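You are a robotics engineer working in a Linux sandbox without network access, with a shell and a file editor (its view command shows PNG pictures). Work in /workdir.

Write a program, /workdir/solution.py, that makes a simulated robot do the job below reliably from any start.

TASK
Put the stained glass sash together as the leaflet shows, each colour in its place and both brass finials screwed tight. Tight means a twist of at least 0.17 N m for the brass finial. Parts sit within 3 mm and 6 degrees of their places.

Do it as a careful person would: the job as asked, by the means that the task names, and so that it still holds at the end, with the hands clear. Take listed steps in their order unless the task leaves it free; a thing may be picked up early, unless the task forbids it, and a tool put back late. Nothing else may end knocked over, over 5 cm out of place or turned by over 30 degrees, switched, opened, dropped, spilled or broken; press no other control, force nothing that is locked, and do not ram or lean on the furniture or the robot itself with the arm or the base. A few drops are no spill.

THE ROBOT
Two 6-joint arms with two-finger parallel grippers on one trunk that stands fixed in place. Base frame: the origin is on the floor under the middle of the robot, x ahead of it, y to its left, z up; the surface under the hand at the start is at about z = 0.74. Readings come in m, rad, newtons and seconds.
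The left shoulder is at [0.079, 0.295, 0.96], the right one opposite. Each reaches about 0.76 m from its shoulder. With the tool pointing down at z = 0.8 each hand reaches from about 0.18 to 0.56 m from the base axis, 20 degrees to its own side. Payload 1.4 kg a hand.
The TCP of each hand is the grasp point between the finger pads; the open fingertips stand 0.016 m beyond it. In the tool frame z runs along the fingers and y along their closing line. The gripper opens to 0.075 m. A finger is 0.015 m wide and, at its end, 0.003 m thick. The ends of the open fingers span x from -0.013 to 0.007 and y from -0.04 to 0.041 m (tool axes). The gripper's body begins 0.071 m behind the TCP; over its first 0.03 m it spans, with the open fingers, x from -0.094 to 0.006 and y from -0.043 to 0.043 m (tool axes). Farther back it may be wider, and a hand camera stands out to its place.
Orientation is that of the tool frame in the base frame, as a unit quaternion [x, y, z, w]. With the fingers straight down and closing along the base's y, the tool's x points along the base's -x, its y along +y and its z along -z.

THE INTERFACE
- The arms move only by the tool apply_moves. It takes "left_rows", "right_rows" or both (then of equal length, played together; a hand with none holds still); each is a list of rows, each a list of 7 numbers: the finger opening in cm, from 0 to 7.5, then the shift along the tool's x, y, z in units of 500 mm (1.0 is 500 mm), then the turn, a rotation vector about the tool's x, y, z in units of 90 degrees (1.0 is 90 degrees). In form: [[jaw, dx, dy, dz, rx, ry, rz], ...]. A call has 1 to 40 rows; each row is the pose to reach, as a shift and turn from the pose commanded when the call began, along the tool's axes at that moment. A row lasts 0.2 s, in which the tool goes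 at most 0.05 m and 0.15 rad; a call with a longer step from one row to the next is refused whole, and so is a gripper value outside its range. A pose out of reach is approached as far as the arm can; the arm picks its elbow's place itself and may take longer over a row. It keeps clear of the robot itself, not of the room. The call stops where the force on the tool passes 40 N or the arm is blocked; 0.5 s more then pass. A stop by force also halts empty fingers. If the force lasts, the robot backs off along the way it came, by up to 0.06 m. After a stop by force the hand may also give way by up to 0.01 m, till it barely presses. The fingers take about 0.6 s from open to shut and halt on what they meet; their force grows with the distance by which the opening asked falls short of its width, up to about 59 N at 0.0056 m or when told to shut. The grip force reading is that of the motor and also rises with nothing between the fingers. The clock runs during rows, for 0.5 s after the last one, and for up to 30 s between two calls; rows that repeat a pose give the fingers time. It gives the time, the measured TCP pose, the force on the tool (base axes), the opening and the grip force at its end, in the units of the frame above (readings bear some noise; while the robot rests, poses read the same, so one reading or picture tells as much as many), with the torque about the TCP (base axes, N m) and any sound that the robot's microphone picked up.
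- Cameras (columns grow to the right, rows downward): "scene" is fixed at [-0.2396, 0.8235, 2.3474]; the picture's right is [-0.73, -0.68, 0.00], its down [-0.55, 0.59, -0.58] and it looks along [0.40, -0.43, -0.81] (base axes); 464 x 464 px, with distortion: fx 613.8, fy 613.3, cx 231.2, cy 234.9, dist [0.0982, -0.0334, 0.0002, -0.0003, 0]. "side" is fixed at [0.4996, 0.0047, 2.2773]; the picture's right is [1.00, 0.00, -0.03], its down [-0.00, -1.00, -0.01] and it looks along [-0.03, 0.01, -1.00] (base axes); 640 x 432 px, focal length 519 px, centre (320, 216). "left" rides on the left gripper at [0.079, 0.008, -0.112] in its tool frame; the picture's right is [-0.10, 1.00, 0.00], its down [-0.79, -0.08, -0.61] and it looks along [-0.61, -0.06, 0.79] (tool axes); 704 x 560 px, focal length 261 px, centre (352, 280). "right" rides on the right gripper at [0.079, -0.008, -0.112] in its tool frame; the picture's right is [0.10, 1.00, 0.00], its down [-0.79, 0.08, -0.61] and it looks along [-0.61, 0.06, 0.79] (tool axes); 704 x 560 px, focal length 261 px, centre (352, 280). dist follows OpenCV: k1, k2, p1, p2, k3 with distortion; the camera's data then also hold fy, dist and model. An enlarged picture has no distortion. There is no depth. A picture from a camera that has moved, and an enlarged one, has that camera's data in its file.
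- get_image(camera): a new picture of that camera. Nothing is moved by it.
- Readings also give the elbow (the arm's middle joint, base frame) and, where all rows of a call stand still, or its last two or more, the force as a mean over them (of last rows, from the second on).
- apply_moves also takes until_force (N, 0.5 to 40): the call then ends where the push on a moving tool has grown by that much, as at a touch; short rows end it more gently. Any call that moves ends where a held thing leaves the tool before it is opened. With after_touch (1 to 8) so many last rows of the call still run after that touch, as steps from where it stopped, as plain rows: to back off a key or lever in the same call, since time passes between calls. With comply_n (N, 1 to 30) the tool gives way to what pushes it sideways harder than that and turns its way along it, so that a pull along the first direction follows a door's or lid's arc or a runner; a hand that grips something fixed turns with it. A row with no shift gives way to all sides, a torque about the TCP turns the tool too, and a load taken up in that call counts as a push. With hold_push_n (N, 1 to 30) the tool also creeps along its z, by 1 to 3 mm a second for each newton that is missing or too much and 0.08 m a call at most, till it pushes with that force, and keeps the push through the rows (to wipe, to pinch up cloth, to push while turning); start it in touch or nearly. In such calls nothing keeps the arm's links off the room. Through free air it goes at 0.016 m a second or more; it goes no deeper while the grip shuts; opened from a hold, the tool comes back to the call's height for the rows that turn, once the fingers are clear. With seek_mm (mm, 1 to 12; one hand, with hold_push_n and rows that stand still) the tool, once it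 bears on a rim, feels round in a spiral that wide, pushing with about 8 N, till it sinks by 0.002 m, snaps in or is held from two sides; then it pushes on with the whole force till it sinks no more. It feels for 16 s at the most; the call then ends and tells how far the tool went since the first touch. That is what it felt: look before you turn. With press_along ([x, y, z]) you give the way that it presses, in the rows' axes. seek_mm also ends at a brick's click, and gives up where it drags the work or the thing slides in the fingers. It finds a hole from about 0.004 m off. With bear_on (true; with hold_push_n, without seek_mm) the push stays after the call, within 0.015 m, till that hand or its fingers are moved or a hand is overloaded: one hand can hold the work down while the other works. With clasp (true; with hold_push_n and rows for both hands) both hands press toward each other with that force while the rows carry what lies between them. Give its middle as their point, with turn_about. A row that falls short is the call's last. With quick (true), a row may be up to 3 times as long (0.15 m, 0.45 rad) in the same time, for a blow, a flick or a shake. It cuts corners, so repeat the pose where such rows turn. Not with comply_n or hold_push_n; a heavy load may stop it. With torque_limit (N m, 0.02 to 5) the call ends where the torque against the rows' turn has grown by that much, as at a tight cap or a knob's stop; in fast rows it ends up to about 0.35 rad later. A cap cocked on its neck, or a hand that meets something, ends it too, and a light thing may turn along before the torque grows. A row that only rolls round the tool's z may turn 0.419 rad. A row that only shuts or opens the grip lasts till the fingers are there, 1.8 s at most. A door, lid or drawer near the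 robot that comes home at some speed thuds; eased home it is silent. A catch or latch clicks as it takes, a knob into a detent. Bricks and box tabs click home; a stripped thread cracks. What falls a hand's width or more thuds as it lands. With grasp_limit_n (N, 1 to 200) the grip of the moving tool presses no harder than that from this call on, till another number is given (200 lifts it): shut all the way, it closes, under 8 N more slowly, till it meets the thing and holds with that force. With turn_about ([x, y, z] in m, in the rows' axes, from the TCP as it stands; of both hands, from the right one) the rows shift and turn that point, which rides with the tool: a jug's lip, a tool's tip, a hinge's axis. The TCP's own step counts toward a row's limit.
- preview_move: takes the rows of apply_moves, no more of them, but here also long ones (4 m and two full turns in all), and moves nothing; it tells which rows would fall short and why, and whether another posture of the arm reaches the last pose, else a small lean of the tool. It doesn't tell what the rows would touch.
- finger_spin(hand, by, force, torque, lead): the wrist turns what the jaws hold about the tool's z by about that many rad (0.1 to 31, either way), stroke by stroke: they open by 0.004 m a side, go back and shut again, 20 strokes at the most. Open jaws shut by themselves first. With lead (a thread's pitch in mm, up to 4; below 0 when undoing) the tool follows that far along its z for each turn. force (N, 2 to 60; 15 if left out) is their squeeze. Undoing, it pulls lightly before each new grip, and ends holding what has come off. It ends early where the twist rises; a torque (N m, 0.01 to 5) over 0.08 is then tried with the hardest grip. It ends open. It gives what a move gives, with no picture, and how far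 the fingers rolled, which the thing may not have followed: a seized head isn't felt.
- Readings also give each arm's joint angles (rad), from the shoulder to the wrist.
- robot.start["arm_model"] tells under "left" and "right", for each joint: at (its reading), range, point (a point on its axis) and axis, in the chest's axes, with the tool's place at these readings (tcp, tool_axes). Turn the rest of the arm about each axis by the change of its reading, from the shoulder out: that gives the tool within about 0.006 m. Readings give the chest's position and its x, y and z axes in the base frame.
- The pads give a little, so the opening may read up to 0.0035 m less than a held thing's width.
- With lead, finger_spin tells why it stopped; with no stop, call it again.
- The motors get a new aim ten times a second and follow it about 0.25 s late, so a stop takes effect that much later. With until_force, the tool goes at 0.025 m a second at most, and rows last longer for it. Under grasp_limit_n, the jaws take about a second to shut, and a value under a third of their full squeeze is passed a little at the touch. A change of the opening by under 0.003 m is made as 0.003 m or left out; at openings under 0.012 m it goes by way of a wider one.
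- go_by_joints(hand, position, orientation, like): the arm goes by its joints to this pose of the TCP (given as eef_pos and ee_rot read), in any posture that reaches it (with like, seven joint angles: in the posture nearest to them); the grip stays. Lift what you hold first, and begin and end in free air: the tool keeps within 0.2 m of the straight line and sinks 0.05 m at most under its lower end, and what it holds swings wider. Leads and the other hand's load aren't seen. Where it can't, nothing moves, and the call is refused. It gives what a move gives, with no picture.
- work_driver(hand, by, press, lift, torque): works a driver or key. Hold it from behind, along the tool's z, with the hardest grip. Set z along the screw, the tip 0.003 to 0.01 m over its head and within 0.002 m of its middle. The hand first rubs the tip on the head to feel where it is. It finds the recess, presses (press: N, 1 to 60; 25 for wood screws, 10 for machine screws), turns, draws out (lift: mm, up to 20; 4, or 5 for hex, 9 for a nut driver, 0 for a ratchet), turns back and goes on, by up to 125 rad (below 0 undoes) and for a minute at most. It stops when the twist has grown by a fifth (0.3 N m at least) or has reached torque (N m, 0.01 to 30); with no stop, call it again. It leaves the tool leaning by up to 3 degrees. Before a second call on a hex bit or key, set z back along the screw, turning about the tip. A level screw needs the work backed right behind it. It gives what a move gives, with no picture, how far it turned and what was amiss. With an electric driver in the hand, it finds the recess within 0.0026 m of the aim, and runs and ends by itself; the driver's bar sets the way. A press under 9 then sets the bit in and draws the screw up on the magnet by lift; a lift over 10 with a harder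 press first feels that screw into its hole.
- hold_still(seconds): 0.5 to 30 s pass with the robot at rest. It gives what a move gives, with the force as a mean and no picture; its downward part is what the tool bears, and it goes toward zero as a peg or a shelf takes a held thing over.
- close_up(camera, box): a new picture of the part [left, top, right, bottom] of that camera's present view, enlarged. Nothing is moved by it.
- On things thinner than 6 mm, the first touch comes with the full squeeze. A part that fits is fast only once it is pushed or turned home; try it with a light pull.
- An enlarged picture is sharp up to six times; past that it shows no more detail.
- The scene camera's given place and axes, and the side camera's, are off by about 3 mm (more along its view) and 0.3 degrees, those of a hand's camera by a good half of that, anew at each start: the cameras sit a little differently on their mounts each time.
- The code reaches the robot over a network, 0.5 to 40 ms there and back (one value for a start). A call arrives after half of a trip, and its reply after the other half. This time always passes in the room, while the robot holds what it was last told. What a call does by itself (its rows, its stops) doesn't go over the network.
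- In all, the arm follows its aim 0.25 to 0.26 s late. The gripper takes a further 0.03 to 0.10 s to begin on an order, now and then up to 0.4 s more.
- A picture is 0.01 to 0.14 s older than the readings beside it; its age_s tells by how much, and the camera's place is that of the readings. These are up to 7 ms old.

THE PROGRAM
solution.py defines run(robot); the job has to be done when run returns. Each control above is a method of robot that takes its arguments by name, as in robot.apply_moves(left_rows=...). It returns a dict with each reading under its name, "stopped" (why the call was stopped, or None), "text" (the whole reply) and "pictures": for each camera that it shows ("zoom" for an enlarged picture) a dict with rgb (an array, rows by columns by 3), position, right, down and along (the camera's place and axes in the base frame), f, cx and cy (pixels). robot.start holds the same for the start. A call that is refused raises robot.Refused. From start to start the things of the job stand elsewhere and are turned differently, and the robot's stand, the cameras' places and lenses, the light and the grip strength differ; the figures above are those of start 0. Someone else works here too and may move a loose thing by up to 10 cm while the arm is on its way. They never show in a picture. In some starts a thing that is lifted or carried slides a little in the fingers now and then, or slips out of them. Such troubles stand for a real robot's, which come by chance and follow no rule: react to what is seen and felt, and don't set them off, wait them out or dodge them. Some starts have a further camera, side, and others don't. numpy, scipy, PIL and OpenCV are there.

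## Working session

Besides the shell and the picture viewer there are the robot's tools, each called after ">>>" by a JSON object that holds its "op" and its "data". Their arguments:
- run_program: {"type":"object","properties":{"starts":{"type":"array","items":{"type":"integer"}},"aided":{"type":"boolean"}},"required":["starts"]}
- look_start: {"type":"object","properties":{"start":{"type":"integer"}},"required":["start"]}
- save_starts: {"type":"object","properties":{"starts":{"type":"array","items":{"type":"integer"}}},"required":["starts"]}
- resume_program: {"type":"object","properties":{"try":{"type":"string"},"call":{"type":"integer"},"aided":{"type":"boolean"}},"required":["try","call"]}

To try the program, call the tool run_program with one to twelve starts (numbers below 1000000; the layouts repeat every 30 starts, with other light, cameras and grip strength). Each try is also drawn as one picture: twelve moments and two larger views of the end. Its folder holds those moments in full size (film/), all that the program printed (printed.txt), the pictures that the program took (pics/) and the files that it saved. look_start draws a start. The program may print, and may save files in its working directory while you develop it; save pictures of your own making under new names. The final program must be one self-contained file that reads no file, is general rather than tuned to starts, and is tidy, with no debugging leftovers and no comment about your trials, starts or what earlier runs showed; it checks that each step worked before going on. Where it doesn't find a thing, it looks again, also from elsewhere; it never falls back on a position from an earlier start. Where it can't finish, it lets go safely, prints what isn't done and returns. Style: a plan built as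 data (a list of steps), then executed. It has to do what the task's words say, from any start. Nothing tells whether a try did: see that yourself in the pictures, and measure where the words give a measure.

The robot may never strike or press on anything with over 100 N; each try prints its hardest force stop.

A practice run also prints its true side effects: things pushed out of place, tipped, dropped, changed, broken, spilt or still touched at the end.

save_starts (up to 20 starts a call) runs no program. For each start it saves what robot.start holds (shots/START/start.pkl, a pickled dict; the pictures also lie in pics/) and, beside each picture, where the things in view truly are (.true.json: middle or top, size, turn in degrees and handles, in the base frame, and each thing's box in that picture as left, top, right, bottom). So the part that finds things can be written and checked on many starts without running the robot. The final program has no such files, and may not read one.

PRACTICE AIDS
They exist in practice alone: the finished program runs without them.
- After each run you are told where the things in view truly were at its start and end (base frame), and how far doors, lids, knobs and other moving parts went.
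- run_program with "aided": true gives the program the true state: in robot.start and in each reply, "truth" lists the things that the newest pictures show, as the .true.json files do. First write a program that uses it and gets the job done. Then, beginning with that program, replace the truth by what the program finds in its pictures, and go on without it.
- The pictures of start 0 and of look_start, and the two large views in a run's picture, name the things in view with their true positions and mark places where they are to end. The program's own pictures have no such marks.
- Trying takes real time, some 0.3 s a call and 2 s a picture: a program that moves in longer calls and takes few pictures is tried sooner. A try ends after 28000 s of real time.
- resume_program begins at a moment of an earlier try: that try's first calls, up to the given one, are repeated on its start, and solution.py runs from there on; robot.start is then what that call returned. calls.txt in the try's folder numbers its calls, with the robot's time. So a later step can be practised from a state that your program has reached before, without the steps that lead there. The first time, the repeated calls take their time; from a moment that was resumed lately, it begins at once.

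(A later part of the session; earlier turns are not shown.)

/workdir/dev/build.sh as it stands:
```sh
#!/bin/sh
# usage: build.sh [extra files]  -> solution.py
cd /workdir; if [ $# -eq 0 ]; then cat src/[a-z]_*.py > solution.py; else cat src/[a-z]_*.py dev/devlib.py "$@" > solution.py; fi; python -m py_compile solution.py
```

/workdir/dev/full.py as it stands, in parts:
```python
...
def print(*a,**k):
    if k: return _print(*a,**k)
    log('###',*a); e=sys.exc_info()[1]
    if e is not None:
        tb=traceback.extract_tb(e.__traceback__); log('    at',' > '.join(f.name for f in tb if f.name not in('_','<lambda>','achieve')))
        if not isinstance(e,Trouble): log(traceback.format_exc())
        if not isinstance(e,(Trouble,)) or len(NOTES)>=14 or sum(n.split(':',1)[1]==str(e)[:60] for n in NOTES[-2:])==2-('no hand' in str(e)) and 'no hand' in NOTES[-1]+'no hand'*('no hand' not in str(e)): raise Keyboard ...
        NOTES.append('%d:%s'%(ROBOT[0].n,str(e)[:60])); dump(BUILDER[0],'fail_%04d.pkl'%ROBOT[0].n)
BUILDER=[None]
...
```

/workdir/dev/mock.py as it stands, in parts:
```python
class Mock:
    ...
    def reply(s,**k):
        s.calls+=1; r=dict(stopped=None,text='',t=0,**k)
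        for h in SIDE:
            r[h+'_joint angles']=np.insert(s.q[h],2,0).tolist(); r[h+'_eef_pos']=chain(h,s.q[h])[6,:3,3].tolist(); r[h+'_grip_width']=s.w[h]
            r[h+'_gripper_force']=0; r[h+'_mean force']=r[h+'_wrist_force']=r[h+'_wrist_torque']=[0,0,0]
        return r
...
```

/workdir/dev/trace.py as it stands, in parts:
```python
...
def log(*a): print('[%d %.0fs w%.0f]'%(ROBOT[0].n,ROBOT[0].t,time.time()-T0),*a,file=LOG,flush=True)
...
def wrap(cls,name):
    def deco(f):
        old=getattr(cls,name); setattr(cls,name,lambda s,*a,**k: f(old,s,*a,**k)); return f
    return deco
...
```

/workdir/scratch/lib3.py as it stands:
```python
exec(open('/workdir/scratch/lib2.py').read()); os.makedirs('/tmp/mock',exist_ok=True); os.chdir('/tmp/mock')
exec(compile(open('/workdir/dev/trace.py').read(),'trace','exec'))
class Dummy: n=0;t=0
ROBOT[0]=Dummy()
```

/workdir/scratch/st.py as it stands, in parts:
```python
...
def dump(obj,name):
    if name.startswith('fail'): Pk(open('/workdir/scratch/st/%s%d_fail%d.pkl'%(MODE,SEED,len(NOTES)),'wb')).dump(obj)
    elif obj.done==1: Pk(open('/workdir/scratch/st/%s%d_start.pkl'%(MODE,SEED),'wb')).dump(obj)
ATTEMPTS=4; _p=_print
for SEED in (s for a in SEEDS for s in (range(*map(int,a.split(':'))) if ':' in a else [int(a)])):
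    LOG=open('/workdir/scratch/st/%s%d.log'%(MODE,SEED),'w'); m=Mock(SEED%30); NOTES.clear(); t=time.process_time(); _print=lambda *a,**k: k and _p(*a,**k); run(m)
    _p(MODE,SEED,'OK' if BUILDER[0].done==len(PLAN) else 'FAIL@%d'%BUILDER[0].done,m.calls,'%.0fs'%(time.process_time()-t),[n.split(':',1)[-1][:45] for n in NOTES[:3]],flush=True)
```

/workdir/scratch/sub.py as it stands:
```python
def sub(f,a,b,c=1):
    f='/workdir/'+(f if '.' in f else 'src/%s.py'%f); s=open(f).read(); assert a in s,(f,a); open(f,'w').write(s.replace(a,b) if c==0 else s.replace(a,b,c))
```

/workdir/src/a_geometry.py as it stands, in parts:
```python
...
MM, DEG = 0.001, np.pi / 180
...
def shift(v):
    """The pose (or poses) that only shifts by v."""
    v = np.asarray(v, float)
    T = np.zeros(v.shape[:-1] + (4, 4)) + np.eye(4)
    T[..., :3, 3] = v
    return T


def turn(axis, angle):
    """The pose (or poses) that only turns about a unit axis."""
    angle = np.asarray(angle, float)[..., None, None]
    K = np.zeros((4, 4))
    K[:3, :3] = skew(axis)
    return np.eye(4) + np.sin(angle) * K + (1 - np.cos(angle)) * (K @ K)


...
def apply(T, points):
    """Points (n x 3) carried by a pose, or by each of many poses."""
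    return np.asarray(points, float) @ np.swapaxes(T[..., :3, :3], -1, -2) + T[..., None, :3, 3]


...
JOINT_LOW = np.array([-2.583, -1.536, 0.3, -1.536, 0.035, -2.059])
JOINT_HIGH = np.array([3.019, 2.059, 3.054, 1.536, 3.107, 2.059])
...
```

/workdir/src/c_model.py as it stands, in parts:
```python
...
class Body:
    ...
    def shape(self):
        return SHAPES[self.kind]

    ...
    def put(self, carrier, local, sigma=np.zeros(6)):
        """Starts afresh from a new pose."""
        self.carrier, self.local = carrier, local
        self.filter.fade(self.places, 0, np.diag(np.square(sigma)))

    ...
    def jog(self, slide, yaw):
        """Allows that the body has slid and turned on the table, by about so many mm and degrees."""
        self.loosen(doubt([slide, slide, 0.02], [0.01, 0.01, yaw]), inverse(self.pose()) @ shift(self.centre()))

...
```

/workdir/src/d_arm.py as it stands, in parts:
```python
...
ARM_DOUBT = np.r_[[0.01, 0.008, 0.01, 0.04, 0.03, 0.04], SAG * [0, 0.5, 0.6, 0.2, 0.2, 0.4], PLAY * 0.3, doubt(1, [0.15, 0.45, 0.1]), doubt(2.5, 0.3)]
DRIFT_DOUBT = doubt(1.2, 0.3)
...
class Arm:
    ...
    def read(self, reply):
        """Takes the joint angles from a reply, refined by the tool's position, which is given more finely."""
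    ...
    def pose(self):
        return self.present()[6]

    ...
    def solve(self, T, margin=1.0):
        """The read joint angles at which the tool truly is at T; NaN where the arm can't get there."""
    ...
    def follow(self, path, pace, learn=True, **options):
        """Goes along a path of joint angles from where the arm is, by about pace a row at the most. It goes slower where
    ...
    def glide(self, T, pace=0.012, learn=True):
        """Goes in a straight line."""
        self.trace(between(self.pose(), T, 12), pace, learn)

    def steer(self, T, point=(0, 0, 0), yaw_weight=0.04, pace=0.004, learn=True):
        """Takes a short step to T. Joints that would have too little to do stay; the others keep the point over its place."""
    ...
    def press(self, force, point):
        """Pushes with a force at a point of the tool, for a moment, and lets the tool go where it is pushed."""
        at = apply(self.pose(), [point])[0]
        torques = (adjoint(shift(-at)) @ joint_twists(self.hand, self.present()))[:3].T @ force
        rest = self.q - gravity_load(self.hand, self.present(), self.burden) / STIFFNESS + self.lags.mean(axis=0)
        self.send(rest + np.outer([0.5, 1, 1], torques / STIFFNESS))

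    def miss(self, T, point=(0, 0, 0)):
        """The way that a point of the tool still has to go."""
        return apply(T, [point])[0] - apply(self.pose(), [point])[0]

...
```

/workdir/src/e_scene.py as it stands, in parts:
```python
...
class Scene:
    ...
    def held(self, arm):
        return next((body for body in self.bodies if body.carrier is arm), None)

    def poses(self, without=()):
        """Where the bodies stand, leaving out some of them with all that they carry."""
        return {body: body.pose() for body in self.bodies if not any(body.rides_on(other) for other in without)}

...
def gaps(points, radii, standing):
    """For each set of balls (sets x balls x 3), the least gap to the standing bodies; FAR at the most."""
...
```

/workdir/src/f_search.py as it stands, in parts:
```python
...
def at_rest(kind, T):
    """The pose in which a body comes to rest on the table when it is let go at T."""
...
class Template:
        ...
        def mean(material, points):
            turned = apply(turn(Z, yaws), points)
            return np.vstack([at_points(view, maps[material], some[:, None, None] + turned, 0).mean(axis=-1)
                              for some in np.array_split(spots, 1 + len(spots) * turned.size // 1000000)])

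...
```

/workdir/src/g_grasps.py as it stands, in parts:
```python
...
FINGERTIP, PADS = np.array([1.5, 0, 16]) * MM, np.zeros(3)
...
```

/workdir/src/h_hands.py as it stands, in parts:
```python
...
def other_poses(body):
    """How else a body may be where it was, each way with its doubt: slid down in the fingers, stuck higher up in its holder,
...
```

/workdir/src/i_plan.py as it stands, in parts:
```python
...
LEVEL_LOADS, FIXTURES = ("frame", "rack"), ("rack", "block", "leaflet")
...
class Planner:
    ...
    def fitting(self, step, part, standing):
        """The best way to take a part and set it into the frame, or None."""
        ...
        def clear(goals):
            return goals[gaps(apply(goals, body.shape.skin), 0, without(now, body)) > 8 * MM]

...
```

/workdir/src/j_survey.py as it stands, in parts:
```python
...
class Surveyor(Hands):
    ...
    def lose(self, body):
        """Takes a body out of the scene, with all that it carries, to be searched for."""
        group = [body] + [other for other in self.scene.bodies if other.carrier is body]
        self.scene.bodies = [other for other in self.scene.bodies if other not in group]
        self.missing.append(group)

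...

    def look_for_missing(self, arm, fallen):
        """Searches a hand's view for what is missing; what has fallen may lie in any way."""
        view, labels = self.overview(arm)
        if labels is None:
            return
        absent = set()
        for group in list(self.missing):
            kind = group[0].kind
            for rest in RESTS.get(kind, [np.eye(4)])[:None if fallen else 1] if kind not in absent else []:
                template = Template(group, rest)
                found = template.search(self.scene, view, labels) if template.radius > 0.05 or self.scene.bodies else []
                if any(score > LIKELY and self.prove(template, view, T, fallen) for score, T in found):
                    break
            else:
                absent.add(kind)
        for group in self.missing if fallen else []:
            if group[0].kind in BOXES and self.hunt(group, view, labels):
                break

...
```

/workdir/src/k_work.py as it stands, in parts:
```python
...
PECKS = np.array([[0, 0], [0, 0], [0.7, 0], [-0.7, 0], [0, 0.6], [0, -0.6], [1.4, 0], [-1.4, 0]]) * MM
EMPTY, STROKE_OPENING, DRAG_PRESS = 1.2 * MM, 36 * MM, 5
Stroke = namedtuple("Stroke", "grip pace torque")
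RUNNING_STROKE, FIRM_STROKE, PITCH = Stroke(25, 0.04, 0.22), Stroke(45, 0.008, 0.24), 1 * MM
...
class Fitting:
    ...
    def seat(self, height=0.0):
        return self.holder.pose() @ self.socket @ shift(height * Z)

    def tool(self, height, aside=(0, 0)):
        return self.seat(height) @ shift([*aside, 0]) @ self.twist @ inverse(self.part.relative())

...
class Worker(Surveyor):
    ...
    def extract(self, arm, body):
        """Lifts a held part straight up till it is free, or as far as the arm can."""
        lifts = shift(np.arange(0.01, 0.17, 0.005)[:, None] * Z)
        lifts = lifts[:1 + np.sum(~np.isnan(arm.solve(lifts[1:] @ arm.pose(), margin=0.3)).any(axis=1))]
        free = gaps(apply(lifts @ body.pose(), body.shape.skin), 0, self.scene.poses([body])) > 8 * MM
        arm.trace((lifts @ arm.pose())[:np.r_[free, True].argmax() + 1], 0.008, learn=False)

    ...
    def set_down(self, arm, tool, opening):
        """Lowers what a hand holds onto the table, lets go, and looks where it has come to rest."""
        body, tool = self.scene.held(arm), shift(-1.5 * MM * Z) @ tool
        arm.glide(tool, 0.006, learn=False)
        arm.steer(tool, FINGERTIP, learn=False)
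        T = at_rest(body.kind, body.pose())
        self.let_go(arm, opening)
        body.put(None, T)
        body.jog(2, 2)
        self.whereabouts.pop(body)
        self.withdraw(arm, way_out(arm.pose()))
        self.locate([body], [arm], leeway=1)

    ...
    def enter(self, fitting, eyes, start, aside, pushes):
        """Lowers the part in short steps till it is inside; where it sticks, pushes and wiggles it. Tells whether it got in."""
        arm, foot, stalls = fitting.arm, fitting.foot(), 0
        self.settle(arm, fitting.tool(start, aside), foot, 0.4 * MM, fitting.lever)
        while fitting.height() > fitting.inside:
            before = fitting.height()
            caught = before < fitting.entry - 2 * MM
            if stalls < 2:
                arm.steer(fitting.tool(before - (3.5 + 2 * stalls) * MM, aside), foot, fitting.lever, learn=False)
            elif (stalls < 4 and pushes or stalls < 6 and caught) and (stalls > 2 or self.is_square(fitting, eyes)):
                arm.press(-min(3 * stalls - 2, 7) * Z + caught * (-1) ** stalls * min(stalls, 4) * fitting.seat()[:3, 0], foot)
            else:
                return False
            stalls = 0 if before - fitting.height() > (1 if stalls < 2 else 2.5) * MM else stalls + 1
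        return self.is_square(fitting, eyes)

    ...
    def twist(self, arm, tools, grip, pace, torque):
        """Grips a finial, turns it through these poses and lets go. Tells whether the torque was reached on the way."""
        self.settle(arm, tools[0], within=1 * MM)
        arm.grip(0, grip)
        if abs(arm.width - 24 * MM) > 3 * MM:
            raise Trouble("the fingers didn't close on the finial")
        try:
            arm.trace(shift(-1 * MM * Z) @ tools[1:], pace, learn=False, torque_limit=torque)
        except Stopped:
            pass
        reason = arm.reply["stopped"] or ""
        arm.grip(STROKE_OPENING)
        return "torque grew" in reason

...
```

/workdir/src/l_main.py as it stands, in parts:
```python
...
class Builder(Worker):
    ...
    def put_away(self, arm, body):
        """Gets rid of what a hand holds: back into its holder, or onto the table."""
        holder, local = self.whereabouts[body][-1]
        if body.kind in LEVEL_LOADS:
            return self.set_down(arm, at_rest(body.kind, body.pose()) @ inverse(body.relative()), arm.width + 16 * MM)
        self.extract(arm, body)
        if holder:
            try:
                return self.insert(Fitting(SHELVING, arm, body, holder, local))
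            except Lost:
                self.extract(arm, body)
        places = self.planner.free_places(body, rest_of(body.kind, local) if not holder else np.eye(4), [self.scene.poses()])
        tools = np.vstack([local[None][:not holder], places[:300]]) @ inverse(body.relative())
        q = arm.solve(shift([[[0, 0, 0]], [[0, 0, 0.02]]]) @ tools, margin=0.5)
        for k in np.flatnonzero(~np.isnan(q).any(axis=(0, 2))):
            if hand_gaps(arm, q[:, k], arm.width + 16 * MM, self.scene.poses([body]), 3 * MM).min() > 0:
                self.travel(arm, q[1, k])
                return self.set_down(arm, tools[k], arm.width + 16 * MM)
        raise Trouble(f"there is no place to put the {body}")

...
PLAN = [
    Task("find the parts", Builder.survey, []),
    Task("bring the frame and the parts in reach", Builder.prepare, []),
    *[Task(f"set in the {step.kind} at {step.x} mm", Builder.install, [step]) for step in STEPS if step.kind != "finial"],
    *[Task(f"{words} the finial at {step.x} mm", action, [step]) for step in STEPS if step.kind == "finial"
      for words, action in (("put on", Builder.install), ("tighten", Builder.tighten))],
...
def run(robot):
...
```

```bash
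cd /workdir; export OMP_NUM_THREADS=1; cat > /tmp/e1.py <<'E'
exec(open('/workdir/scratch/sub.py').read())
sub('k_work','''        """Lifts a held part straight up till it is free, or as far as the arm can."""
        lifts = shift(np.arange(0.01, 0.17, 0.005)[:, None] * Z)
        lifts = lifts[:1 + np.sum(~np.isnan(arm.solve(lifts[1:] @ arm.pose(), margin=0.3)).any(axis=1))]
''','''        """Lifts a held part straight up till it is free, or as far as the arm can; at the end of its reach, from the shoulder."""
        lifts = shift(np.arange(0.01, 0.17, 0.005)[:, None] * Z)
        lifts = lifts[~np.isnan(arm.solve(lifts @ arm.pose(), margin=0.3)).any(axis=1)]
        if not len(lifts):
            return arm.follow([arm.q + SHOULDER_LIFT], 0.008, learn=False)
''')
sub('k_work','''EMPTY, STROKE_OPENING, DRAG_PRESS = 1.2 * MM, 36 * MM, 5
''','''EMPTY, STROKE_OPENING, DRAG_PRESS, SHOULDER_LIFT = 1.2 * MM, 36 * MM, 5, np.array([0, -0.03, 0, 0, 0, 0])
''')
sub('k_work','''        arm.glide(tool, 0.006, learn=False)
        arm.steer(tool, FINGERTIP, learn=False)
''','''        if np.linalg.norm(arm.miss(tool)) > 4 * MM:
            arm.glide(tool, 0.006, learn=False)
        arm.steer(tool, FINGERTIP, learn=False)
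''')
E
python /tmp/e1.py
cat > scratch/fz.py <<'E'
# fz.py mode seeds : fault injection in the mock (on top of st.py's layouts). mode letters as in st.py
import sys,collections
_src=open('/workdir/scratch/st.py').read(); _head,_tail=_src.split('ATTEMPTS=4')
exec(_head)
RG=[None]; P=dict(stop=.004,lost=.012,stuck=.05,slide=.04,gone=.3); ARMED=[False]
def hit(k): return ARMED[0] and RG[0].uniform()<P[k]
_apply,_gbj=Mock.apply_moves,Mock.go_by_joints
def apply_moves(s,left_rows=None,right_rows=None,**k):
    h='left' if left_rows else 'right'; rows=left_rows or right_rows; cmd=s.__dict__.setdefault('cmd',dict(s.q)); was=s.q[h]; s.q[h]=cmd[h]; stop=len(rows)>3 and 'torque_limit' not in k and hit('stop')
    if stop: rows=rows[:RG[0].integers(1,len(rows))]
    _apply(s,**{h+'_rows':rows},**k); moved_=np.abs(s.q[h]-cmd[h])>1e-3; cmd[h]=s.q[h]
    s.q[h]=np.where(moved_,np.clip(cmd[h]+RG[0].normal(0,[.001,.0025,.0025,.0025,.002,.002]),JOINT_LOW,JOINT_HIGH),was)
    if stop: cmd[h]=s.q[h]
    r=s.reply(); r['stopped']='INJECTED stop' if stop else None; return r
def go_by_joints(s,hand,**k): r=_gbj(s,hand,**k); s.__dict__.setdefault('cmd',dict(s.q))[hand]=s.q[hand]; return r
Mock.apply_moves,Mock.go_by_joints=apply_moves,go_by_joints
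class Injected(Lost):
    def __str__(s): return 'INJECTED lost '+s.body.kind
@wrap(Hands,'locate')
def _(old,s,bodies,arms,*a,**k):
    rg=RG[0]; b=bodies[0]
    if hit('lost'): raise Injected(bodies[rg.integers(len(bodies))])
    old(s,bodies,arms,*a,**k)
    for arm in arms:
        s.scene.filter.mean[arm.drift]=rg.normal(0,.5*DRIFT_DOUBT); base=s.__dict__.setdefault('cal',{}).setdefault(arm.hand,s.scene.filter.mean[arm.places].copy())
        s.scene.filter.mean[arm.places]=base+rg.normal(0,.04*ARM_DOUBT)
    if isinstance(b.carrier,Arm) and not getattr(b,'slid',0) and b.kind not in LEVEL_LOADS and hit('slide'):
        ways=other_poses(b); b.slid=1
        if ways: b.put(b.carrier,*ways[rg.integers(len(ways))]); log('SLID',b)
@wrap(Builder,'refind')
def _(old,s,body,places):
    if not body.carrier and len(places)==1 and hit('gone'): return s.lose(body)
    old(s,body,places)
@wrap(Surveyor,'look_for_missing')
def _(old,s,arm,fallen):
    for g in list(s.missing):
        if RG[0].uniform()<.5:
            if g[0].carrier: g[0].put(None,at_rest(g[0].kind,g[0].pose()) if not isinstance(g[0].carrier,Body) else g[0].pose()); log('FOUND LOOSE',g[0])
            s.scene.bodies+=g; s.missing.remove(g)
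@wrap(Worker,'insert')
def _(old,s,f): s.stuck=hit('stuck'); old(s,f)
@wrap(Worker,'enter')
def _(old,s,f,eyes,start,aside,pushes):
    if not s.stuck: return old(s,f,eyes,start,aside,pushes)
    f.arm.glide(f.tool(f.entry-RG[0].uniform(0,f.entry-f.inside),aside)); return False
@wrap(Worker,'set_down')
def _(old,s,arm,*a):
    b=s.scene.held(arm); old(s,arm,*a); rg=RG[0]; k=.008 if b.kind=='finial' else .003; T=b.pose()
    N=shift([*rg.normal(0,k,2),0])@shift(T[:3,3])@turn(Z,rg.normal(0,k/b.shape.radius/2))@shift(-T[:3,3])@T
    if gaps(apply(N,b.shape.skin)[None],0,s.scene.poses([b]))[0]>0: b.put(None,N); b.jog(1,1)
def print(*a,**k):
    if k: return _p(*a,**k)
    log('###',*a); e=sys.exc_info()[1]
    if e is not None:
        tb=traceback.extract_tb(e.__traceback__); at=' > '.join(f.name for f in tb if f.name not in('_','<lambda>','achieve')); log('    at',at)
        if not isinstance(e,Trouble): log(traceback.format_exc())
        if 'INJECTED' in str(e) or 'dropped' in str(e) or "go in" in str(e) and BUILDER[0].stuck: NOTES.append('i')
        else: NOTES.append(str(e)[:44]+'@'+'>'.join(at.split(' > ')[:3])); dump(BUILDER[0],'fail')
_p=_print; MODE+='z'
for SEED in (s for a in SEEDS for s in (range(*map(int,a.split(':'))) if ':' in a else [int(a)])):
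    LOG=open('/workdir/scratch/st/%s%d.log'%(MODE,SEED),'w'); m=Mock(SEED%30); NOTES.clear(); t=time.process_time(); _print=lambda *a,**k: k and _p(*a,**k)
    RG[0]=np.random.default_rng(SEED+1000); ARMED[0]=True; run(m); own=collections.Counter(n for n in NOTES if n!='i')
    _p(MODE,SEED,'OK' if BUILDER[0].done==len(PLAN) else 'FAIL@%d'%BUILDER[0].done,m.calls,'%.0fs'%(time.process_time()-t),'inj',NOTES.count('i'),own.most_common(3),flush=True)
E
(timeout 3000 python scratch/fz.py rm 0:30 > scratch/out_a.txt 2>&1 &); (timeout 3000 python scratch/fz.py rm 45:75 > scratch/out_b.txt 2>&1 &); sleep 330; cut -c1-260 scratch/out_a.txt scratch/out_b.txt
```

```text
rmz 0 OK 1333 68s inj 5 []
rmz 1 OK 1145 64s inj 2 []
rmz 2 OK 1098 76s inj 3 []
rmz 3 OK 1574 74s inj 7 []
rmz 45 OK 1089 49s inj 0 []
rmz 46 OK 1099 62s inj 3 []
rmz 47 OK 1001 55s inj 2 []
rmz 48 OK 1003 52s inj 2 []
rmz 49 OK 1147 60s inj 3 []
```

```bash
cd /workdir; pgrep -af fz.py; sleep 420; cut -c1-260 scratch/out_a.txt scratch/out_b.txt
```

```text
17637 timeout 3000 python scratch/fz.py rm 0:30
17639 timeout 3000 python scratch/fz.py rm 45:75
rmz 0 OK 1333 68s inj 5 []
rmz 1 OK 1145 64s inj 2 []
rmz 2 OK 1098 76s inj 3 []
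rmz 3 OK 1574 74s inj 7 []
rmz 45 OK 1089 49s inj 0 []
rmz 46 OK 1099 62s inj 3 []
rmz 47 OK 1001 55s inj 2 []
rmz 48 OK 1003 52s inj 2 []
rmz 49 OK 1147 60s inj 3 []
rmz 50 OK 1278 61s inj 3 []
rmz 51 OK 1104 62s inj 2 []
rmz 52 FAIL@3 203 353s inj 2 [('no hand can bring the upright to its seat@install>fetch', 12)]
rmz 53 OK 996 62s inj 2 []
rmz 54 OK 981 56s inj 3 []
```

```bash
cd /workdir; cut -c1-200 scratch/out_a.txt scratch/out_b.txt | grep -v '\[\]$'; echo; grep -v -e ' look ' -e ' settle ' -e width scratch/st/rmz52.log | cut -c1-170 | head -40; echo ....; grep -v -e ' look ' -e ' settle ' -e width scratch/st/rmz4.log | cut -c1-170 | grep -B12 -A6 'no hand' | head -50
```

```text
rmz 4 FAIL@3 121 740s inj 1 [('no hand can bring the upright to its seat@install>fetch', 12)]
rmz 52 FAIL@3 203 353s inj 2 [('no hand can bring the upright to its seat@install>fetch', 12)]

[0 0s w425] TASK 0 find the parts
[4 0s w426] ### Couldn't find the parts yet: the right hand was stopped: INJECTED stop.
[4 0s w426]     at survey > travel > follow > send
[6 0s w426] TASK 1 bring the frame and the parts in reach
[6 0s w432] site (36,-3,90) bad 14 2s croR croR croL~ heaR
[6 0s w433] site (33,-1,90) bad 14 1s croL~ heaR
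[6 0s w434] site (36,-4,80) bad 14 1s croR~ heaL
[6 0s w436] site (33,-4,90) bad 14 1s croR~ heaL
[6 0s w438] site (34,-3,-260) bad 14 2s croR croR croL~ heaR
[6 0s w439] site (33,-3,80) bad 14 1s croL~ heaR
[6 0s w440] site (35,-3,70) bad 14 1s croL~ heaR
[6 0s w442] site (35,-5,70) bad 14 1s croR~ heaR
[6 0s w442] CARRY cross bar to (26,-4,83)
[6 0s w442] take cross bar right hand grasp [-19.   0.  24.   0. 170.   0.]  at [ 50.2 -15.2  74.7]
[21 0s w445]   down at (26,-4,83)
[21 0s w445] CARRY cross bar to (44,-42,9)
[21 0s w445] take cross bar right hand grasp [-19.   0.  24.   0. 170.   0.]  at [ 50.2 -15.2  74.7]
[37 0s w446]   down at (44,-41,12)
[37 0s w446] CARRY cross bar to (40,48,27)
[39 0s w447] MOVED cross bar (53,2,-114)
[39 0s w447] ### Couldn't bring the frame and the parts in reach yet: dropped/moved cross bar r54.
[39 0s w447]     at prepare > carry
[39 0s w448] site (36,-3,90) bad 14 1s croL~ heaR
[39 0s w449] site (36,-3,90) bad 14 1s croL~ heaR
[39 0s w450] site (36,-4,80) bad 14 1s croL~ heaR
[39 0s w452] site (33,-3,90) bad 14 2s croL croL~ heaR
[39 0s w454] site (37,-3,70) bad 14 1s croL~ heaR
[39 0s w455] site (36,-1,-260) bad 14 1s croL~ heaL
[39 0s w456] site (37,-1,80) bad 14 1s croL~ heaR
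[39 0s w458] site (33,-1,-260) bad 14 2s croL croL~ heaR
[39 0s w458] CARRY cross bar to (38,48,-0)
[39 0s w458] take cross bar left hand grasp [ -4.  -2.  23.   2. 160.  13.] rough at [52.5  2.4 74.7]
[54 0s w460]   down at (38,49,3)
[54 0s w461] site (36,-3,90) bad 14 1s croR~ heaL
[54 0s w463] site (36,-3,90) bad 14 1s croR~ heaR
[54 0s w464] site (35,-4,80) bad 14 1s croR~ heaR
[54 0s w466] site (33,-1,90) bad 14 2s croR croL~ heaR
[54 0s w467] site (37,-3,70) bad 14 1s croR~ heaL
[54 0s w469] site (33,-4,90) bad 14 2s croR croR~ heaR
[54 0s w470] site (36,-1,-260) bad 14 1s croR~ heaR
....
[70 0s w381] site (33,4,-250) bad 13 2s heaR
[70 0s w382] site (37,6,-260) bad 13 1s 
[70 0s w385] site (34,1,-250) bad 13 3s heaR finL
[70 0s w386] site (39,10,-250) bad 13 1s 
[70 0s w387] site (38,6,90) bad 13 1s 
[70 0s w389] site (38,5,90) bad 13 1s 
[70 0s w391] site (38,2,90) bad 13 2s finR
[70 0s w392] site (38,7,90) bad 13 1s 
[70 0s w394] site (33,4,-250) bad 13 2s heaR
[70 0s w395] site (37,6,-260) bad 13 1s 
[70 0s w398] site (34,1,-250) bad 13 3s heaL finR
[70 0s w399] site (39,10,-250) bad 13 1s 
[70 0s w399] ### Couldn't set in the upright at 43.7 mm yet: no hand can bring the upright to its seat.
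[70 0s w399]     at install > fetch
[70 0s w400] site (38,6,90) bad 13 1s 
[70 0s w401] site (38,6,90) bad 13 1s 
[70 0s w403] site (38,4,90) bad 13 1s 
[70 0s w405] site (33,4,-250) bad 13 2s heaR
[70 0s w406] site (40,2,-260) bad 13 1s 
--
[70 0s w433] site (38,2,90) bad 13 2s finR
[70 0s w435] site (33,4,-260) bad 13 2s heaR
[70 0s w436] site (33,5,-250) bad 13 2s heaR
[70 0s w439] site (38,-0,90) bad 13 3s heaR finL
[70 0s w440] site (38,6,90) bad 13 1s 
[70 0s w442] site (38,5,90) bad 13 1s 
[70 0s w443] site (39,10,-250) bad 13 1s 
[70 0s w446] site (34,1,-250) bad 13 3s heaR finL
[70 0s w447] site (40,5,-260) bad 13 1s 
[70 0s w449] site (33,4,-250) bad 13 2s heaR
[70 0s w450] site (37,6,-260) bad 13 1s 
[70 0s w451] site (40,2,-260) bad 13 1s 
[70 0s w451] ### Couldn't set in the upright at 43.7 mm yet: no hand can bring the upright to its seat.
[70 0s w451]     at install > fetch
[70 0s w452] site (38,6,90) bad 13 1s 
[70 0s w454] site (38,5,90) bad 13 1s 
[70 0s w455] site (40,2,-260) bad 13 1s 
[70 0s w456] site (38,10,90) bad 13 1s 
[70 0s w458] site (40,6,-260) bad 13 1s 
--
[70 0s w487] site (38,-0,90) bad 13 3s heaR finL
[70 0s w488] site (40,6,-260) bad 13 1s 
[70 0s w490] site (35,6,-250) bad 13 2s heaL
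[70 0s w492] site (38,4,-260) bad 13 1s 
[70 0s w493] site (38,6,90) bad 13 1s 
[70 0s w494] site (38,5,90) bad 13 1s 
[70 0s w495] site (37,6,-260) bad 13 1s 
[70 0s w496] site (39,9,-260) bad 13 1s 
[70 0s w498] site (39,10,-250) bad 13 1s 
[70 0s w501] site (33,-0,-250) bad 13 3s heaR finR
```

```bash
cd /workdir; export OMP_NUM_THREADS=1; grep -v -e ' look ' -e ' settle ' -e width scratch/st/rmz4.log | cut -c1-150 | head -24; ls scratch/st/rmz52* scratch/st/rmz4_*|tr '\n' ' '; cat scratch/pv.py
```

```text
[0 0s w304] TASK 0 find the parts
[2 0s w304] ### Couldn't find the parts yet: the left hand was stopped: INJECTED stop.
[2 0s w304]     at survey > travel > follow > send
[6 0s w304] TASK 1 bring the frame and the parts in reach
[6 0s w310] site (38,6,90) bad 14 2s finR
[6 0s w312] site (39,7,-260) bad 14 2s finR
[6 0s w316] site (33,5,-250) bad 14 3s heaR finR
[6 0s w318] site (39,10,-250) bad 14 2s finR
[6 0s w321] site (38,9,90) bad 14 2s finR
[6 0s w323] site (37,10,-260) bad 14 2s finR
[6 0s w325] site (38,4,90) bad 14 2s finR
[6 0s w329] site (34,1,-250) bad 14 4s heaL finR finR
[6 0s w329] CARRY finial to (40,-41,65)
[6 0s w329] take finial right hand grasp [ -11.    0.    7. -127.    0. -127.]  at [ 41.2 -16.9  75.2]
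[21 0s w331]   down at (41,-41,83)
[21 0s w331] TASK 2 set in the upright at -43.7 mm
[21 0s w331] take upright left hand grasp [   0.    0.  115. -113.  113.   25.]  at [37.1 38.  82.8]
[48 0s w336]   enter True (1.0 0.8 22.8) (0.8 0.4 20.6) (0.9 0.5 20.7) (0.9 0.5 20.7) (0.1 -0.3 17.5) (-0.3 -0.7 13.8) (-0.7 -1.1 9.1) (-0.6 -1.0 4.4)
[49 0s w336]   lower True G(0.5 -0.3 -0.8) [-0.   0.  -0.1]
[55 0s w336] TASK 3 set in the upright at 43.7 mm
[55 0s w338] site (38,6,90) bad 13 2s finR
[55 0s w341] site (38,6,90) bad 13 2s finR
[55 0s w343] site (38,4,90) bad 13 2s finR~
[55 0s w346] site (39,7,-260) bad 13 2s finR
scratch/st/rmz4_fail10.pkl scratch/st/rmz4_fail11.pkl scratch/st/rmz4_fail12.pkl scratch/st/rmz4_fail13.pkl scratch/st/rmz4_fail2.pkl scratch/st/rmz4_fail3.pkl scratch/st/rmz4_fail4.pkl scratch/st/rmz4_fail5.pkl scratch/st/rmz4_fail6.pkl scratch/st/rmz4_fail7.pkl scratch/st/rmz4_fail8.pkl scratch/st/rmz4_fail9.pkl scratch/st/rmz4_start.pkl scratch/st/rmz52.log scratch/st/rmz52_fail10.pkl scratch/st/rmz52_fail11.pkl scratch/st/rmz52_fail12.pkl scratch/st/rmz52_fail13.pkl scratch/st/rmz52_fail14.pkl scratch/st/rmz52_fail3.pkl scratch/st/rmz52_fail4.pkl scratch/st/rmz52_fail5.pkl scratch/st/rmz52_fail6.pkl scratch/st/rmz52_fail7.pkl scratch/st/rmz52_fail8.pkl scratch/st/rmz52_fail9.pkl scratch/st/rmz52_start.pkl exec(open('/workdir/scratch/lib3.py').read())
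plan_view([(f,load('/workdir/'+('scratch/' if f[:3]=='st/' else 'runs/')+f).scene.poses()) for f in sys.argv[1:]],'/workdir/scratch/a.png')
```

```bash
cd /workdir; export OMP_NUM_THREADS=1; cut -c1-200 scratch/out_a.txt scratch/out_b.txt | awk '{print $2,$3}' | tr '\n' ' '; pkill -f fz.py; sed -i 's/^def hit(k): return ARMED\[0\] and/def hit(k): return BUILDER[0].done>0 and/' scratch/fz.py; sed -i 's/^RG=\[None\]; P=dict(.*); ARMED/RG=[None]; P=dict(stop=.008,lost=.025,stuck=.1,slide=.08,gone=.3); ARMED/' scratch/fz.py; sed -i "s/^_p=_print; MODE+='z'/_p=_print; MODE+='z'; ATTEMPTS=8/" scratch/fz.py; grep -n -e '^def hit' -e '^RG=' -e 'ATTEMPTS' scratch/fz.py; (timeout 2400 python scratch/fz.py rm 100:130 > scratch/out_a.txt 2>&1 &); (timeout 2400 python scratch/fz.py rm 145:175 > scratch/out_b.txt 2>&1 &); sleep 5
```

```text
0 OK 1 OK 2 OK 3 OK 4 FAIL@3 5 OK 6 OK 7 OK 8 OK 45 OK 46 OK 47 OK 48 OK 49 OK 50 OK 51 OK 52 FAIL@3 53 OK 54 OK 55 OK 56 OK 57 OK 58 OK 59 OK 60 OK 3:_src=open('/workdir/scratch/st.py').read(); _head,_tail=_src.split('ATTEMPTS=4')
5:RG=[None]; P=dict(stop=.008,lost=.025,stuck=.1,slide=.08,gone=.3); ARMED=[False]
6:def hit(k): return BUILDER[0].done>0 and RG[0].uniform()<P[k]
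59:_p=_print; MODE+='z'; ATTEMPTS=8
```

```bash
cd /workdir; cat src/c_model.py | sed -n 1,261p
```

```text
# ---------------------------------------------------------------------------------------------------------------------
# The model: bodies whose poses hang on each other, and the filter that holds the corrections to these poses.

class Filter:
    def __init__(self):
        self.mean, self.covariance = np.zeros(0), np.zeros((0, 0))

    def extend(self, sigma):
        """Adds unknowns with these standard deviations and gives their places."""
        size, more = len(self.mean), len(sigma)
        self.mean, self.covariance = np.pad(self.mean, (0, more)), np.pad(self.covariance, (0, more))
        self.fade(slice(size, size + more), 0, np.diag(np.square(sigma)))
        return slice(size, size + more)

    def fade(self, places, keep, noise):
        """Keeps that share of some unknowns, and adds noise to them."""
        self.mean[places] *= keep
        self.covariance[places] *= keep
        self.covariance[:, places] *= keep
        self.covariance[places, places] += noise


def doubt(shifts, turns):
    """The standard deviations of a twist, from mm and degrees."""
    return np.r_[np.broadcast_to(shifts, 3) * MM, np.broadcast_to(turns, 3) * DEG]


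class Body:
    """A part or a camera. Its pose is held relative to what carries it: the table (None), another body or a hand."""

    def __init__(self, filter_, kind, carrier, local, sigma):
        self.filter, self.kind, self.carrier, self.local, self.places = filter_, kind, carrier, local, filter_.extend(sigma)

    def __str__(self):
        return self.kind

    @property
    def shape(self):
        return SHAPES[self.kind]

    def relative(self):
        return self.local @ as_pose(self.filter.mean[self.places])

    def pose(self):
        return self.carrier.pose() @ self.relative() if self.carrier else self.relative()

    def centre(self):
        return apply(self.pose(), [self.shape.centre])[0]

    def jacobian(self):
        """The twist of the body for a change of each unknown."""
        J = self.carrier.jacobian() if self.carrier else np.zeros((6, len(self.filter.mean)))
        J[:, self.places] += adjoint(self.carrier.pose() @ self.local if self.carrier else self.local)
        return J

    def put(self, carrier, local, sigma=np.zeros(6)):
        """Starts afresh from a new pose."""
        self.carrier, self.local = carrier, local
        self.filter.fade(self.places, 0, np.diag(np.square(sigma)))

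    def loosen(self, sigma, pivot=None):
        """Allows that the body has moved, by a twist about its centre or about a pose given in its axes."""
        spread = adjoint(as_pose(self.filter.mean[self.places]) @ (shift(self.shape.centre) if pivot is None else pivot)) * sigma
        self.filter.fade(self.places, 1, spread @ spread.T)

    def jog(self, slide, yaw):
        """Allows that the body has slid and turned on the table, by about so many mm and degrees."""
        self.loosen(doubt([slide, slide, 0.02], [0.01, 0.01, yaw]), inverse(self.pose()) @ shift(self.centre()))

    def rides_on(self, other):
        return self is other or isinstance(self.carrier, Body) and self.carrier.rides_on(other)


# ---------------------------------------------------------------------------------------------------------------------
# Seeing: the edges of the bodies are looked for near where the model has them, from coarse to fine.

SEEN_WELL, SEEN_AT_ALL, FINEST = 0.24, 0.15, 0.8


class View:
    def __init__(self, picture, camera):
        self.camera, self.f, self.rgb = camera, picture["f"], np.ascontiguousarray(picture["rgb"])
        self.middle, self.size = np.array([picture["cx"], picture["cy"]]) - 0.5, np.array(self.rgb.shape[1::-1])

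    def project(self, points):
        """Pixels and depths of points of the room."""
        local = apply(inverse(self.camera.pose()), points)
        return local[..., :2] / np.maximum(local[..., 2:], 1e-3) * self.f + self.middle, local[..., 2]

    def shows(self, pixels, depths):
        return (depths > 0.03) & np.all((pixels > 4) & (pixels < self.size - 5), axis=-1)

    def rays(self, pixels):
        return np.column_stack([(pixels - self.middle) / self.f, np.ones(len(pixels))]) @ self.camera.pose()[:3, :3].T


class Camera(Body):
    """The camera of a hand. How it sits on its mount shows in where the open fingers lie in its first picture."""

    def __init__(self, arm, picture):
        self.whole, self.table_colour = View(picture, self), None
        T = pose(picture["position"], Rotation.from_matrix(np.column_stack([picture[k] for k in ("right", "down", "along")])))
        given = inverse(chain(arm.hand, arm.q)[6]) @ T
        super().__init__(arm.filter, arm.hand, arm, given @ shift(self.mounting_error(given)), np.zeros(6))
        self.loosen(doubt([0.25, 0.3, 0.7], 0.2), shift(inverse(self.local)[:3, 3]))

    def mounting_error(self, given):
        """The shift of the camera at which the outline of the fingers lies on the sharpest edges."""
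        view, error = self.whole, np.zeros(3)
        outline = np.vstack([along(a, b, 1 * MM) for a, b in zip(OPEN_FINGER_OUTLINE, OPEN_FINGER_OUTLINE[1:])])
        image = np.log(cv2.GaussianBlur(view.rgb.astype(np.float32), (0, 0), 0.7) + 10)
        for steps in np.array([[0.5, 0.5, 1], [0.1, 0.1, 0.2]]) * MM:
            errors = error + steps * grid(*[np.arange(-10, 11)] * 3)
            points = apply(inverse(given), [outline, outline * [1, -1, 1]]) - errors[:, None, None]
            pixels = points[..., :2] / points[..., 2:] * view.f + view.middle
            normals = unit(np.gradient(pixels, axis=2)) @ [[0, 1], [-1, 0]]
            inside, outside = (cv2.remap(image, np.float32(pixels + s * normals).reshape(len(errors), -1, 2), None, cv2.INTER_LINEAR) for s in (-1, 1))
            error = errors[np.sqrt(np.linalg.norm(inside - outside, axis=2)).mean(axis=1).argmax()]
        return error


def ball_hits(origin, rays, balls):
    """Where each ray first meets one of the balls, as a multiple of the ray."""
    centres, length = balls[:, :3] - origin, np.linalg.norm(rays, axis=1, keepdims=True)
    ahead = rays @ centres.T / length
    inside = balls[:, 3] ** 2 - np.sum(centres ** 2, axis=1) + ahead ** 2
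    return np.where((inside > 0) & (ahead > 0), ahead - np.sqrt(np.abs(inside)), np.inf).min(axis=1) / length[:, 0]


class Outline:
    """The edges of one body that one view should show, and the changes of colour found across them."""

    def __init__(self, view, body, scene, plain):
        self.view, self.body = view, body
        shape, T, C = body.shape, body.pose(), view.camera.pose()
        points = apply(T, shape.points)
        pixels, depths = view.project(points)
        sight = shape.points - apply(inverse(T), [C[:3, 3]])
        front1, front2 = (np.sum(normals * sight, axis=1) < 0 for normals in (shape.normals1, shape.normals2))
        chosen = np.flatnonzero(view.shows(pixels, depths) & np.where(shape.rounded, front1 != front2, front1 | front2))
        if len(chosen):
            pitch = shape.spacing * view.f / np.median(depths[chosen])
            chosen = chosen[::max(1, int(4 / pitch), len(chosen) // 900)]
        rays = points[chosen] - C[:3, 3]
        chosen = chosen[scene.cast(view.camera, rays)[0] > 1 - 0.7 * MM / np.linalg.norm(rays, axis=1)]
        tangents = view.project(points[chosen] + 0.1 * MM * shape.tangents[chosen] @ T[:3, :3].T)[0] - pixels[chosen]
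        usable = np.linalg.norm(tangents, axis=1) * depths[chosen] / view.f > 0.03 * MM
        normals = unit(tangents) @ [[0, 1], [-1, 0]]
        before, after = (scene.cast(view.camera, view.rays(pixels[chosen] + s * normals))[1] for s in (-2, 2))
        change = COLOURS[after] - COLOURS[before]
        change -= change.mean(axis=1, keepdims=True)
        signed = (np.linalg.norm(change, axis=1) > 35) & (before != UNKNOWN) & (after != UNKNOWN) & (shape.materials[chosen] < STEEL)
        hole = (shape.materials[chosen] == HOLE) & (shape.material == WOOD)
        inward = view.project(points[chosen] + 0.1 * MM * shape.normals2[chosen] @ T[:3, :3].T)[0] - pixels[chosen]
        change[hole] = np.sign(np.sum(inward * normals, axis=1))[hole, None] * (COLOURS[HOLE] - COLOURS[WOOD])
        signed |= hole
        usable &= signed | plain
        chosen, self.normals, self.change, self.signed = (a[usable] for a in (chosen, normals, unit(change), signed))
        self.pixels, self.scale = pixels[chosen], view.f / depths[chosen]
        self.edges = np.unique(shape.edge_numbers[chosen], return_inverse=True)[1]
        slope = -np.sum(self.normals * (self.pixels - view.middle), axis=1) / view.f
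        push = np.column_stack([self.normals, slope]) * self.scale[:, None] @ C[:3, :3].T @ T[:3, :3]
        self.rows = np.hstack([push, np.cross(shape.points[chosen], push)])
        self.jacobian = adjoint(inverse(T)) @ (body.jacobian() - view.camera.jacobian())

    def spread(self):
        """By how many pixels the edges may lie off."""
        covariance = self.jacobian @ self.body.filter.covariance @ self.jacobian.T
        return np.sqrt(np.percentile(np.sum(self.rows @ covariance * self.rows, axis=1), 80))

    def probe(self, sigma):
        """Finds the three strongest changes of colour across each edge point."""
        steps = np.arange(-int(2 * sigma) - 4, int(2 * sigma) + 5)
        profile = 0.0
        for aside in (-2, 0, 2):
            at = (self.pixels + aside * self.normals @ [[0, 1], [-1, 0]])[:, None] + steps[:, None] * self.normals[:, None]
            profile += cv2.remap(self.view.rgb, at.astype(np.float32), None, cv2.INTER_LINEAR, None, cv2.BORDER_REPLICATE) / 3
        slope = profile[:, 2:] - profile[:, :-2]
        score = np.where(self.signed[:, None], np.einsum("nsc,nc->ns", slope, self.change), np.linalg.norm(slope, axis=2) / 2)
        a, b, c = score[:, :-2], score[:, 1:-1], score[:, 2:]
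        offsets = steps[2:-2] + np.clip((a - c) / np.minimum(a - 2 * b + c, -1e-6) / 2, -0.5, 0.5)
        strengths = np.where((b > a) & (b >= c) & (b > 3), b * b / (b * b + 144), 0)
        best = np.argsort(-strengths, axis=1)[:, :3]
        self.offsets, self.strengths = np.take_along_axis(offsets, best, 1), np.take_along_axis(strengths, best, 1)
        self.sigma = sigma

    def evidence(self, twist):
        """What the edges near a twist of the body say of it, as information matrix and vector; each edge may be biased."""
        likely = self.strengths * np.exp(-((self.offsets - (self.rows @ twist)[:, None]) / self.sigma) ** 2 / 2)
        total = likely.sum(axis=1)
        offsets, self.weights = np.sum(likely * self.offsets, axis=1) / (total + 1e-9), total / (total + 0.3)
        weights = self.weights / self.sigma ** 2 / 2
        table = np.column_stack([self.rows, offsets])
        sums = np.stack([np.bincount(self.edges, weights * column) for column in table.T], axis=1)
        bias = (self.body.shape.doubt * self.scale.mean()) ** 2 + (0.3 * self.sigma) ** 2
        joint = table.T * weights @ table - sums.T / (np.bincount(self.edges, weights) + 1 / bias) @ sums
        return joint[:6, :6], joint[:6, 6]

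    def coverage(self):
        """How well the edges that were found, and all of them, fix each direction; those between colours count the most."""
        ways = unit(self.rows[:, :3])
        weighted = ways.T * np.where(self.signed, 1, 0.2)
        return np.array([weighted * self.weights @ ways, weighted @ ways])


def support(body, outlines):
    """The share of a body's edges that were found, in the direction for which it is least. In the frame, only its height is open."""
    found, expected = sum(outline.coverage() for outline in outlines if outline.body is body)
    floor = (0.01 * np.trace(expected) + 2) * np.eye(3)
    shares = np.array([expected + floor, found + floor * np.trace(found) / np.trace(expected)])
    return np.linalg.eigvals(np.linalg.solve(*shares[:, 2:, 2:] if str(body.carrier) == "frame" else shares)).real.min()


def certainty(supports, body):
    """From 1 on, a body counts as seen. Brass mirrors what is near it, and so shows fewer edges; of the frame, no more than
    a stud may show beside the head rail."""
    share = max(supports.get(body, 0), 0, *[supports[rail] for rail in supports if rail.kind == "head rail" and rail.carrier is body])
    return share / (SEEN_WELL if body.kind != "finial" else SEEN_AT_ALL if body.carrier else 0.8 * SEEN_WELL)


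def fit(scene, views, bodies, within=np.inf):
    """Corrects the model by the edges of these bodies in these views; tells for each body in sight how well it fits."""
    state, prior = scene.filter, scene.filter.mean.copy()
    sigmas = {}
    for view, body in itertools.product(views, [body for body in bodies if body.kind != "leaflet"]):
        outline = Outline(view, body, scene, True)
        if len(outline.rows) >= 12:
            sigmas[view, body] = np.clip(min(1.3 * outline.spread(), within * outline.scale.mean()), 2 * FINEST, 30)
    supports = {}
    while sigmas:
        outlines = [Outline(view, body, scene, sigma < 4) for (view, body), sigma in sigmas.items()]
        outlines = [outline for outline in outlines if len(outline.rows) >= 8]
        for outline in outlines:
            outline.probe(sigmas[outline.view, outline.body])
        last = max(sigmas.values()) <= FINEST
        twists = [np.zeros(6)] * len(outlines)
        start = state.mean.copy()
        for round_ in range(6):
            found = [outline.evidence(twist) for outline, twist in zip(outlines, twists)]
            if last and round_ == 4:
                supports = {body: support(body, outlines) for body in {outline.body for outline in outlines}}
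                found = [pair for pair, outline in zip(found, outlines) if supports[outline.body] > SEEN_AT_ALL]
                outlines = [outline for outline in outlines if supports[outline.body] > SEEN_AT_ALL]
            if not outlines:
                state.mean, gain = prior.copy(), None
                break
            H = np.vstack([outline.jacobian for outline in outlines])
            A, b = block_diag(*[matrix for matrix, _ in found]), np.concatenate([vector for _, vector in found])
            HP = H @ state.covariance
            gain = np.linalg.solve(np.eye(len(b)) + HP @ H.T @ A, HP).T
            state.mean = prior + gain @ (b - A @ H @ (prior - start))
            twists = (H @ (state.mean - start)).reshape(-1, 6)
        if last:
            if gain is not None:
                covariance = state.covariance - gain @ A @ HP
                state.covariance = (covariance + covariance.T) / 2
            break
        sigmas = {pair: max(FINEST, 0.5 * sigma) for pair, sigma in sigmas.items()}
    return supports
```

```bash
cd /workdir; export OMP_NUM_THREADS=1; cat > /tmp/e2.py <<'E'
exec(open('/workdir/scratch/sub.py').read())
sub('k_work','''                arm.press(-min(3 * stalls - 2, 7) * Z + caught * (-1) ** stalls * min(stalls, 4) * fitting.seat()[:3, 0], foot)
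''','''                wiggle = (-1) ** stalls * min(stalls, 4) * fitting.seat()[:3, 0]
                centring = np.clip(arm.miss(fitting.tool(before), foot) / MM, -1, 1) * [2.5, 2.5, 0]
                arm.press(-min(3 * stalls - 2, 7) * Z + caught * (wiggle + centring), foot)
''')
E
python /tmp/e2.py; ls runs/043_start520/*.pkl | tr '\n' ' '; grep -n 'TASK 13' runs/043_start520/log.txt; cut -c1-220 scratch/out_a.txt scratch/out_b.txt
```

```text
runs/043_start520/fail_0847.pkl runs/043_start520/fail_1091.pkl runs/043_start520/state_0000.pkl runs/043_start520/state_0049.pkl runs/043_start520/state_0131.pkl runs/043_start520/state_0173.pkl runs/043_start520/state_0210.pkl runs/043_start520/state_0286.pkl runs/043_start520/state_0323.pkl runs/043_start520/state_0355.pkl runs/043_start520/state_0385.pkl runs/043_start520/state_0454.pkl runs/043_start520/state_0508.pkl runs/043_start520/state_0542.pkl runs/043_start520/state_0597.pkl runs/043_start520/state_0628.pkl runs/043_start520/state_1148.pkl runs/043_start520/state_1181.pkl runs/043_start520/state_1303.pkl runs/043_start520/state_1338.pkl runs/043_start520/state_1492.pkl runs/043_start520/state_1525.pkl 278:[628 937s w1691] TASK 13 set in the head rail at 0 mm
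```

```bash
cd /workdir; cat > /tmp/res.py <<'E'
RESUME='/workdir/runs/043_start520/state_0628.pkl'; UPTO=14
E
sh dev/build.sh dev/trace.py dev/full.py /tmp/res.py; tail -3 solution.py; sed -n 626,631p runs/043_start520/calls.txt | cut -c1-120
```

```text
    except (Exception,KeyboardInterrupt) as e: log(traceback.format_exc()); NOTES.append(repr(e.__context__ or e)[:80])
    log('END',W.done,STATS,'cpu',time.process_time()); _print('done',W.done,'of',len(PLAN),'troubles',len(NOTES),NOTES[-1:])
RESUME='/workdir/runs/043_start520/state_0628.pkl'; UPTO=14
626 937.2 s apply_moves
627 937.3 s close_up
628 937.3 s close_up
629 943.1 s apply_moves
630 949.4 s apply_moves
631 949.4 s close_up
```

>>> {"op": "resume_program", "data": {"try": "043_start520", "call": 628}}

```text
start 520: the program ran to its end; ended at 988 s after 43 calls; force stops 0; side effects: none; picture: runs/044_start520/film.png
truly, at the start (base frame, m): sash frame middle [0.686, -0.023, 0.837], turned 122.0 degrees; upright bar middle [0.427, 0.28, 0.828], turned -89.0 degrees; upright bar middle [0.497, 0.281, 0.828], turned -89.0 degrees; blue pane middle [0.572, 0.209, 0.778], turned -86.0 degrees; red pane middle [0.605, -0.332, 0.778], turned -61.0 degrees; blue pane middle [0.5, -0.389, 0.778], turned -61.0 degrees; yellow pane middle [0.552, -0.36, 0.778], turned -61.0 degrees; green pane middle [0.692, 0.218, 0.778], turned -86.0 degrees; yellow pane middle [0.632, 0.214, 0.778], turned -86.0 degrees; cross bar middle [0.533, 0.096, 0.747], turned -104.0 degrees; cross bar middle [0.441, 0.145, 0.747], turned -2.0 degrees; cross bar middle [0.357, -0.32, 0.747], turned -85.0 degrees; head rail middle [0.439, -0.05, 0.75], turned -97.0 degrees; brass finial middle [0.353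, 0.316, 0.752], turned 177.0 degrees; brass finial middle [0.391, -0.429, 0.752], turned -134.0 degrees; mullion block middle [0.462, 0.281, 0.751], turned -89.0 degrees
truly, at the end (base frame, m): sash frame middle [0.393, -0.056, 0.837], turned 92.0 degrees; upright bar middle [0.394, -0.1, 0.831], turned -88.0 degrees; upright bar middle [0.391, -0.013, 0.831], turned -87.0 degrees; blue pane middle [0.388, 0.031, 0.798], turned -88.0 degrees; red pane middle [0.392, -0.057, 0.798], turned 92.0 degrees; blue pane middle [0.396, -0.144, 0.798], turned 92.0 degrees; yellow pane middle [0.397, -0.144, 0.87], turned 92.0 degrees; green pane middle [0.392, -0.057, 0.87], turned -88.0 degrees; yellow pane middle [0.389, 0.031, 0.87], turned -87.0 degrees; cross bar middle [0.388, 0.031, 0.834], turned -87.0 degrees; cross bar middle [0.396, -0.144, 0.834], turned 93.0 degrees; cross bar middle [0.393, -0.057, 0.834], turned 92.0 degrees; head rail middle [0.393, -0.057, 0.913], turned -87.0 degrees; brass finial middle [0.366, 0.174, 0.752], turned -109.0 degrees; brass finial middle [0.391, -0.429, 0.752], turned -134.0 degrees; pane rack middle [0.506, 0.179, 0.75], turned -71.0 degrees
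done 14 of 19 troubles 0 []
```

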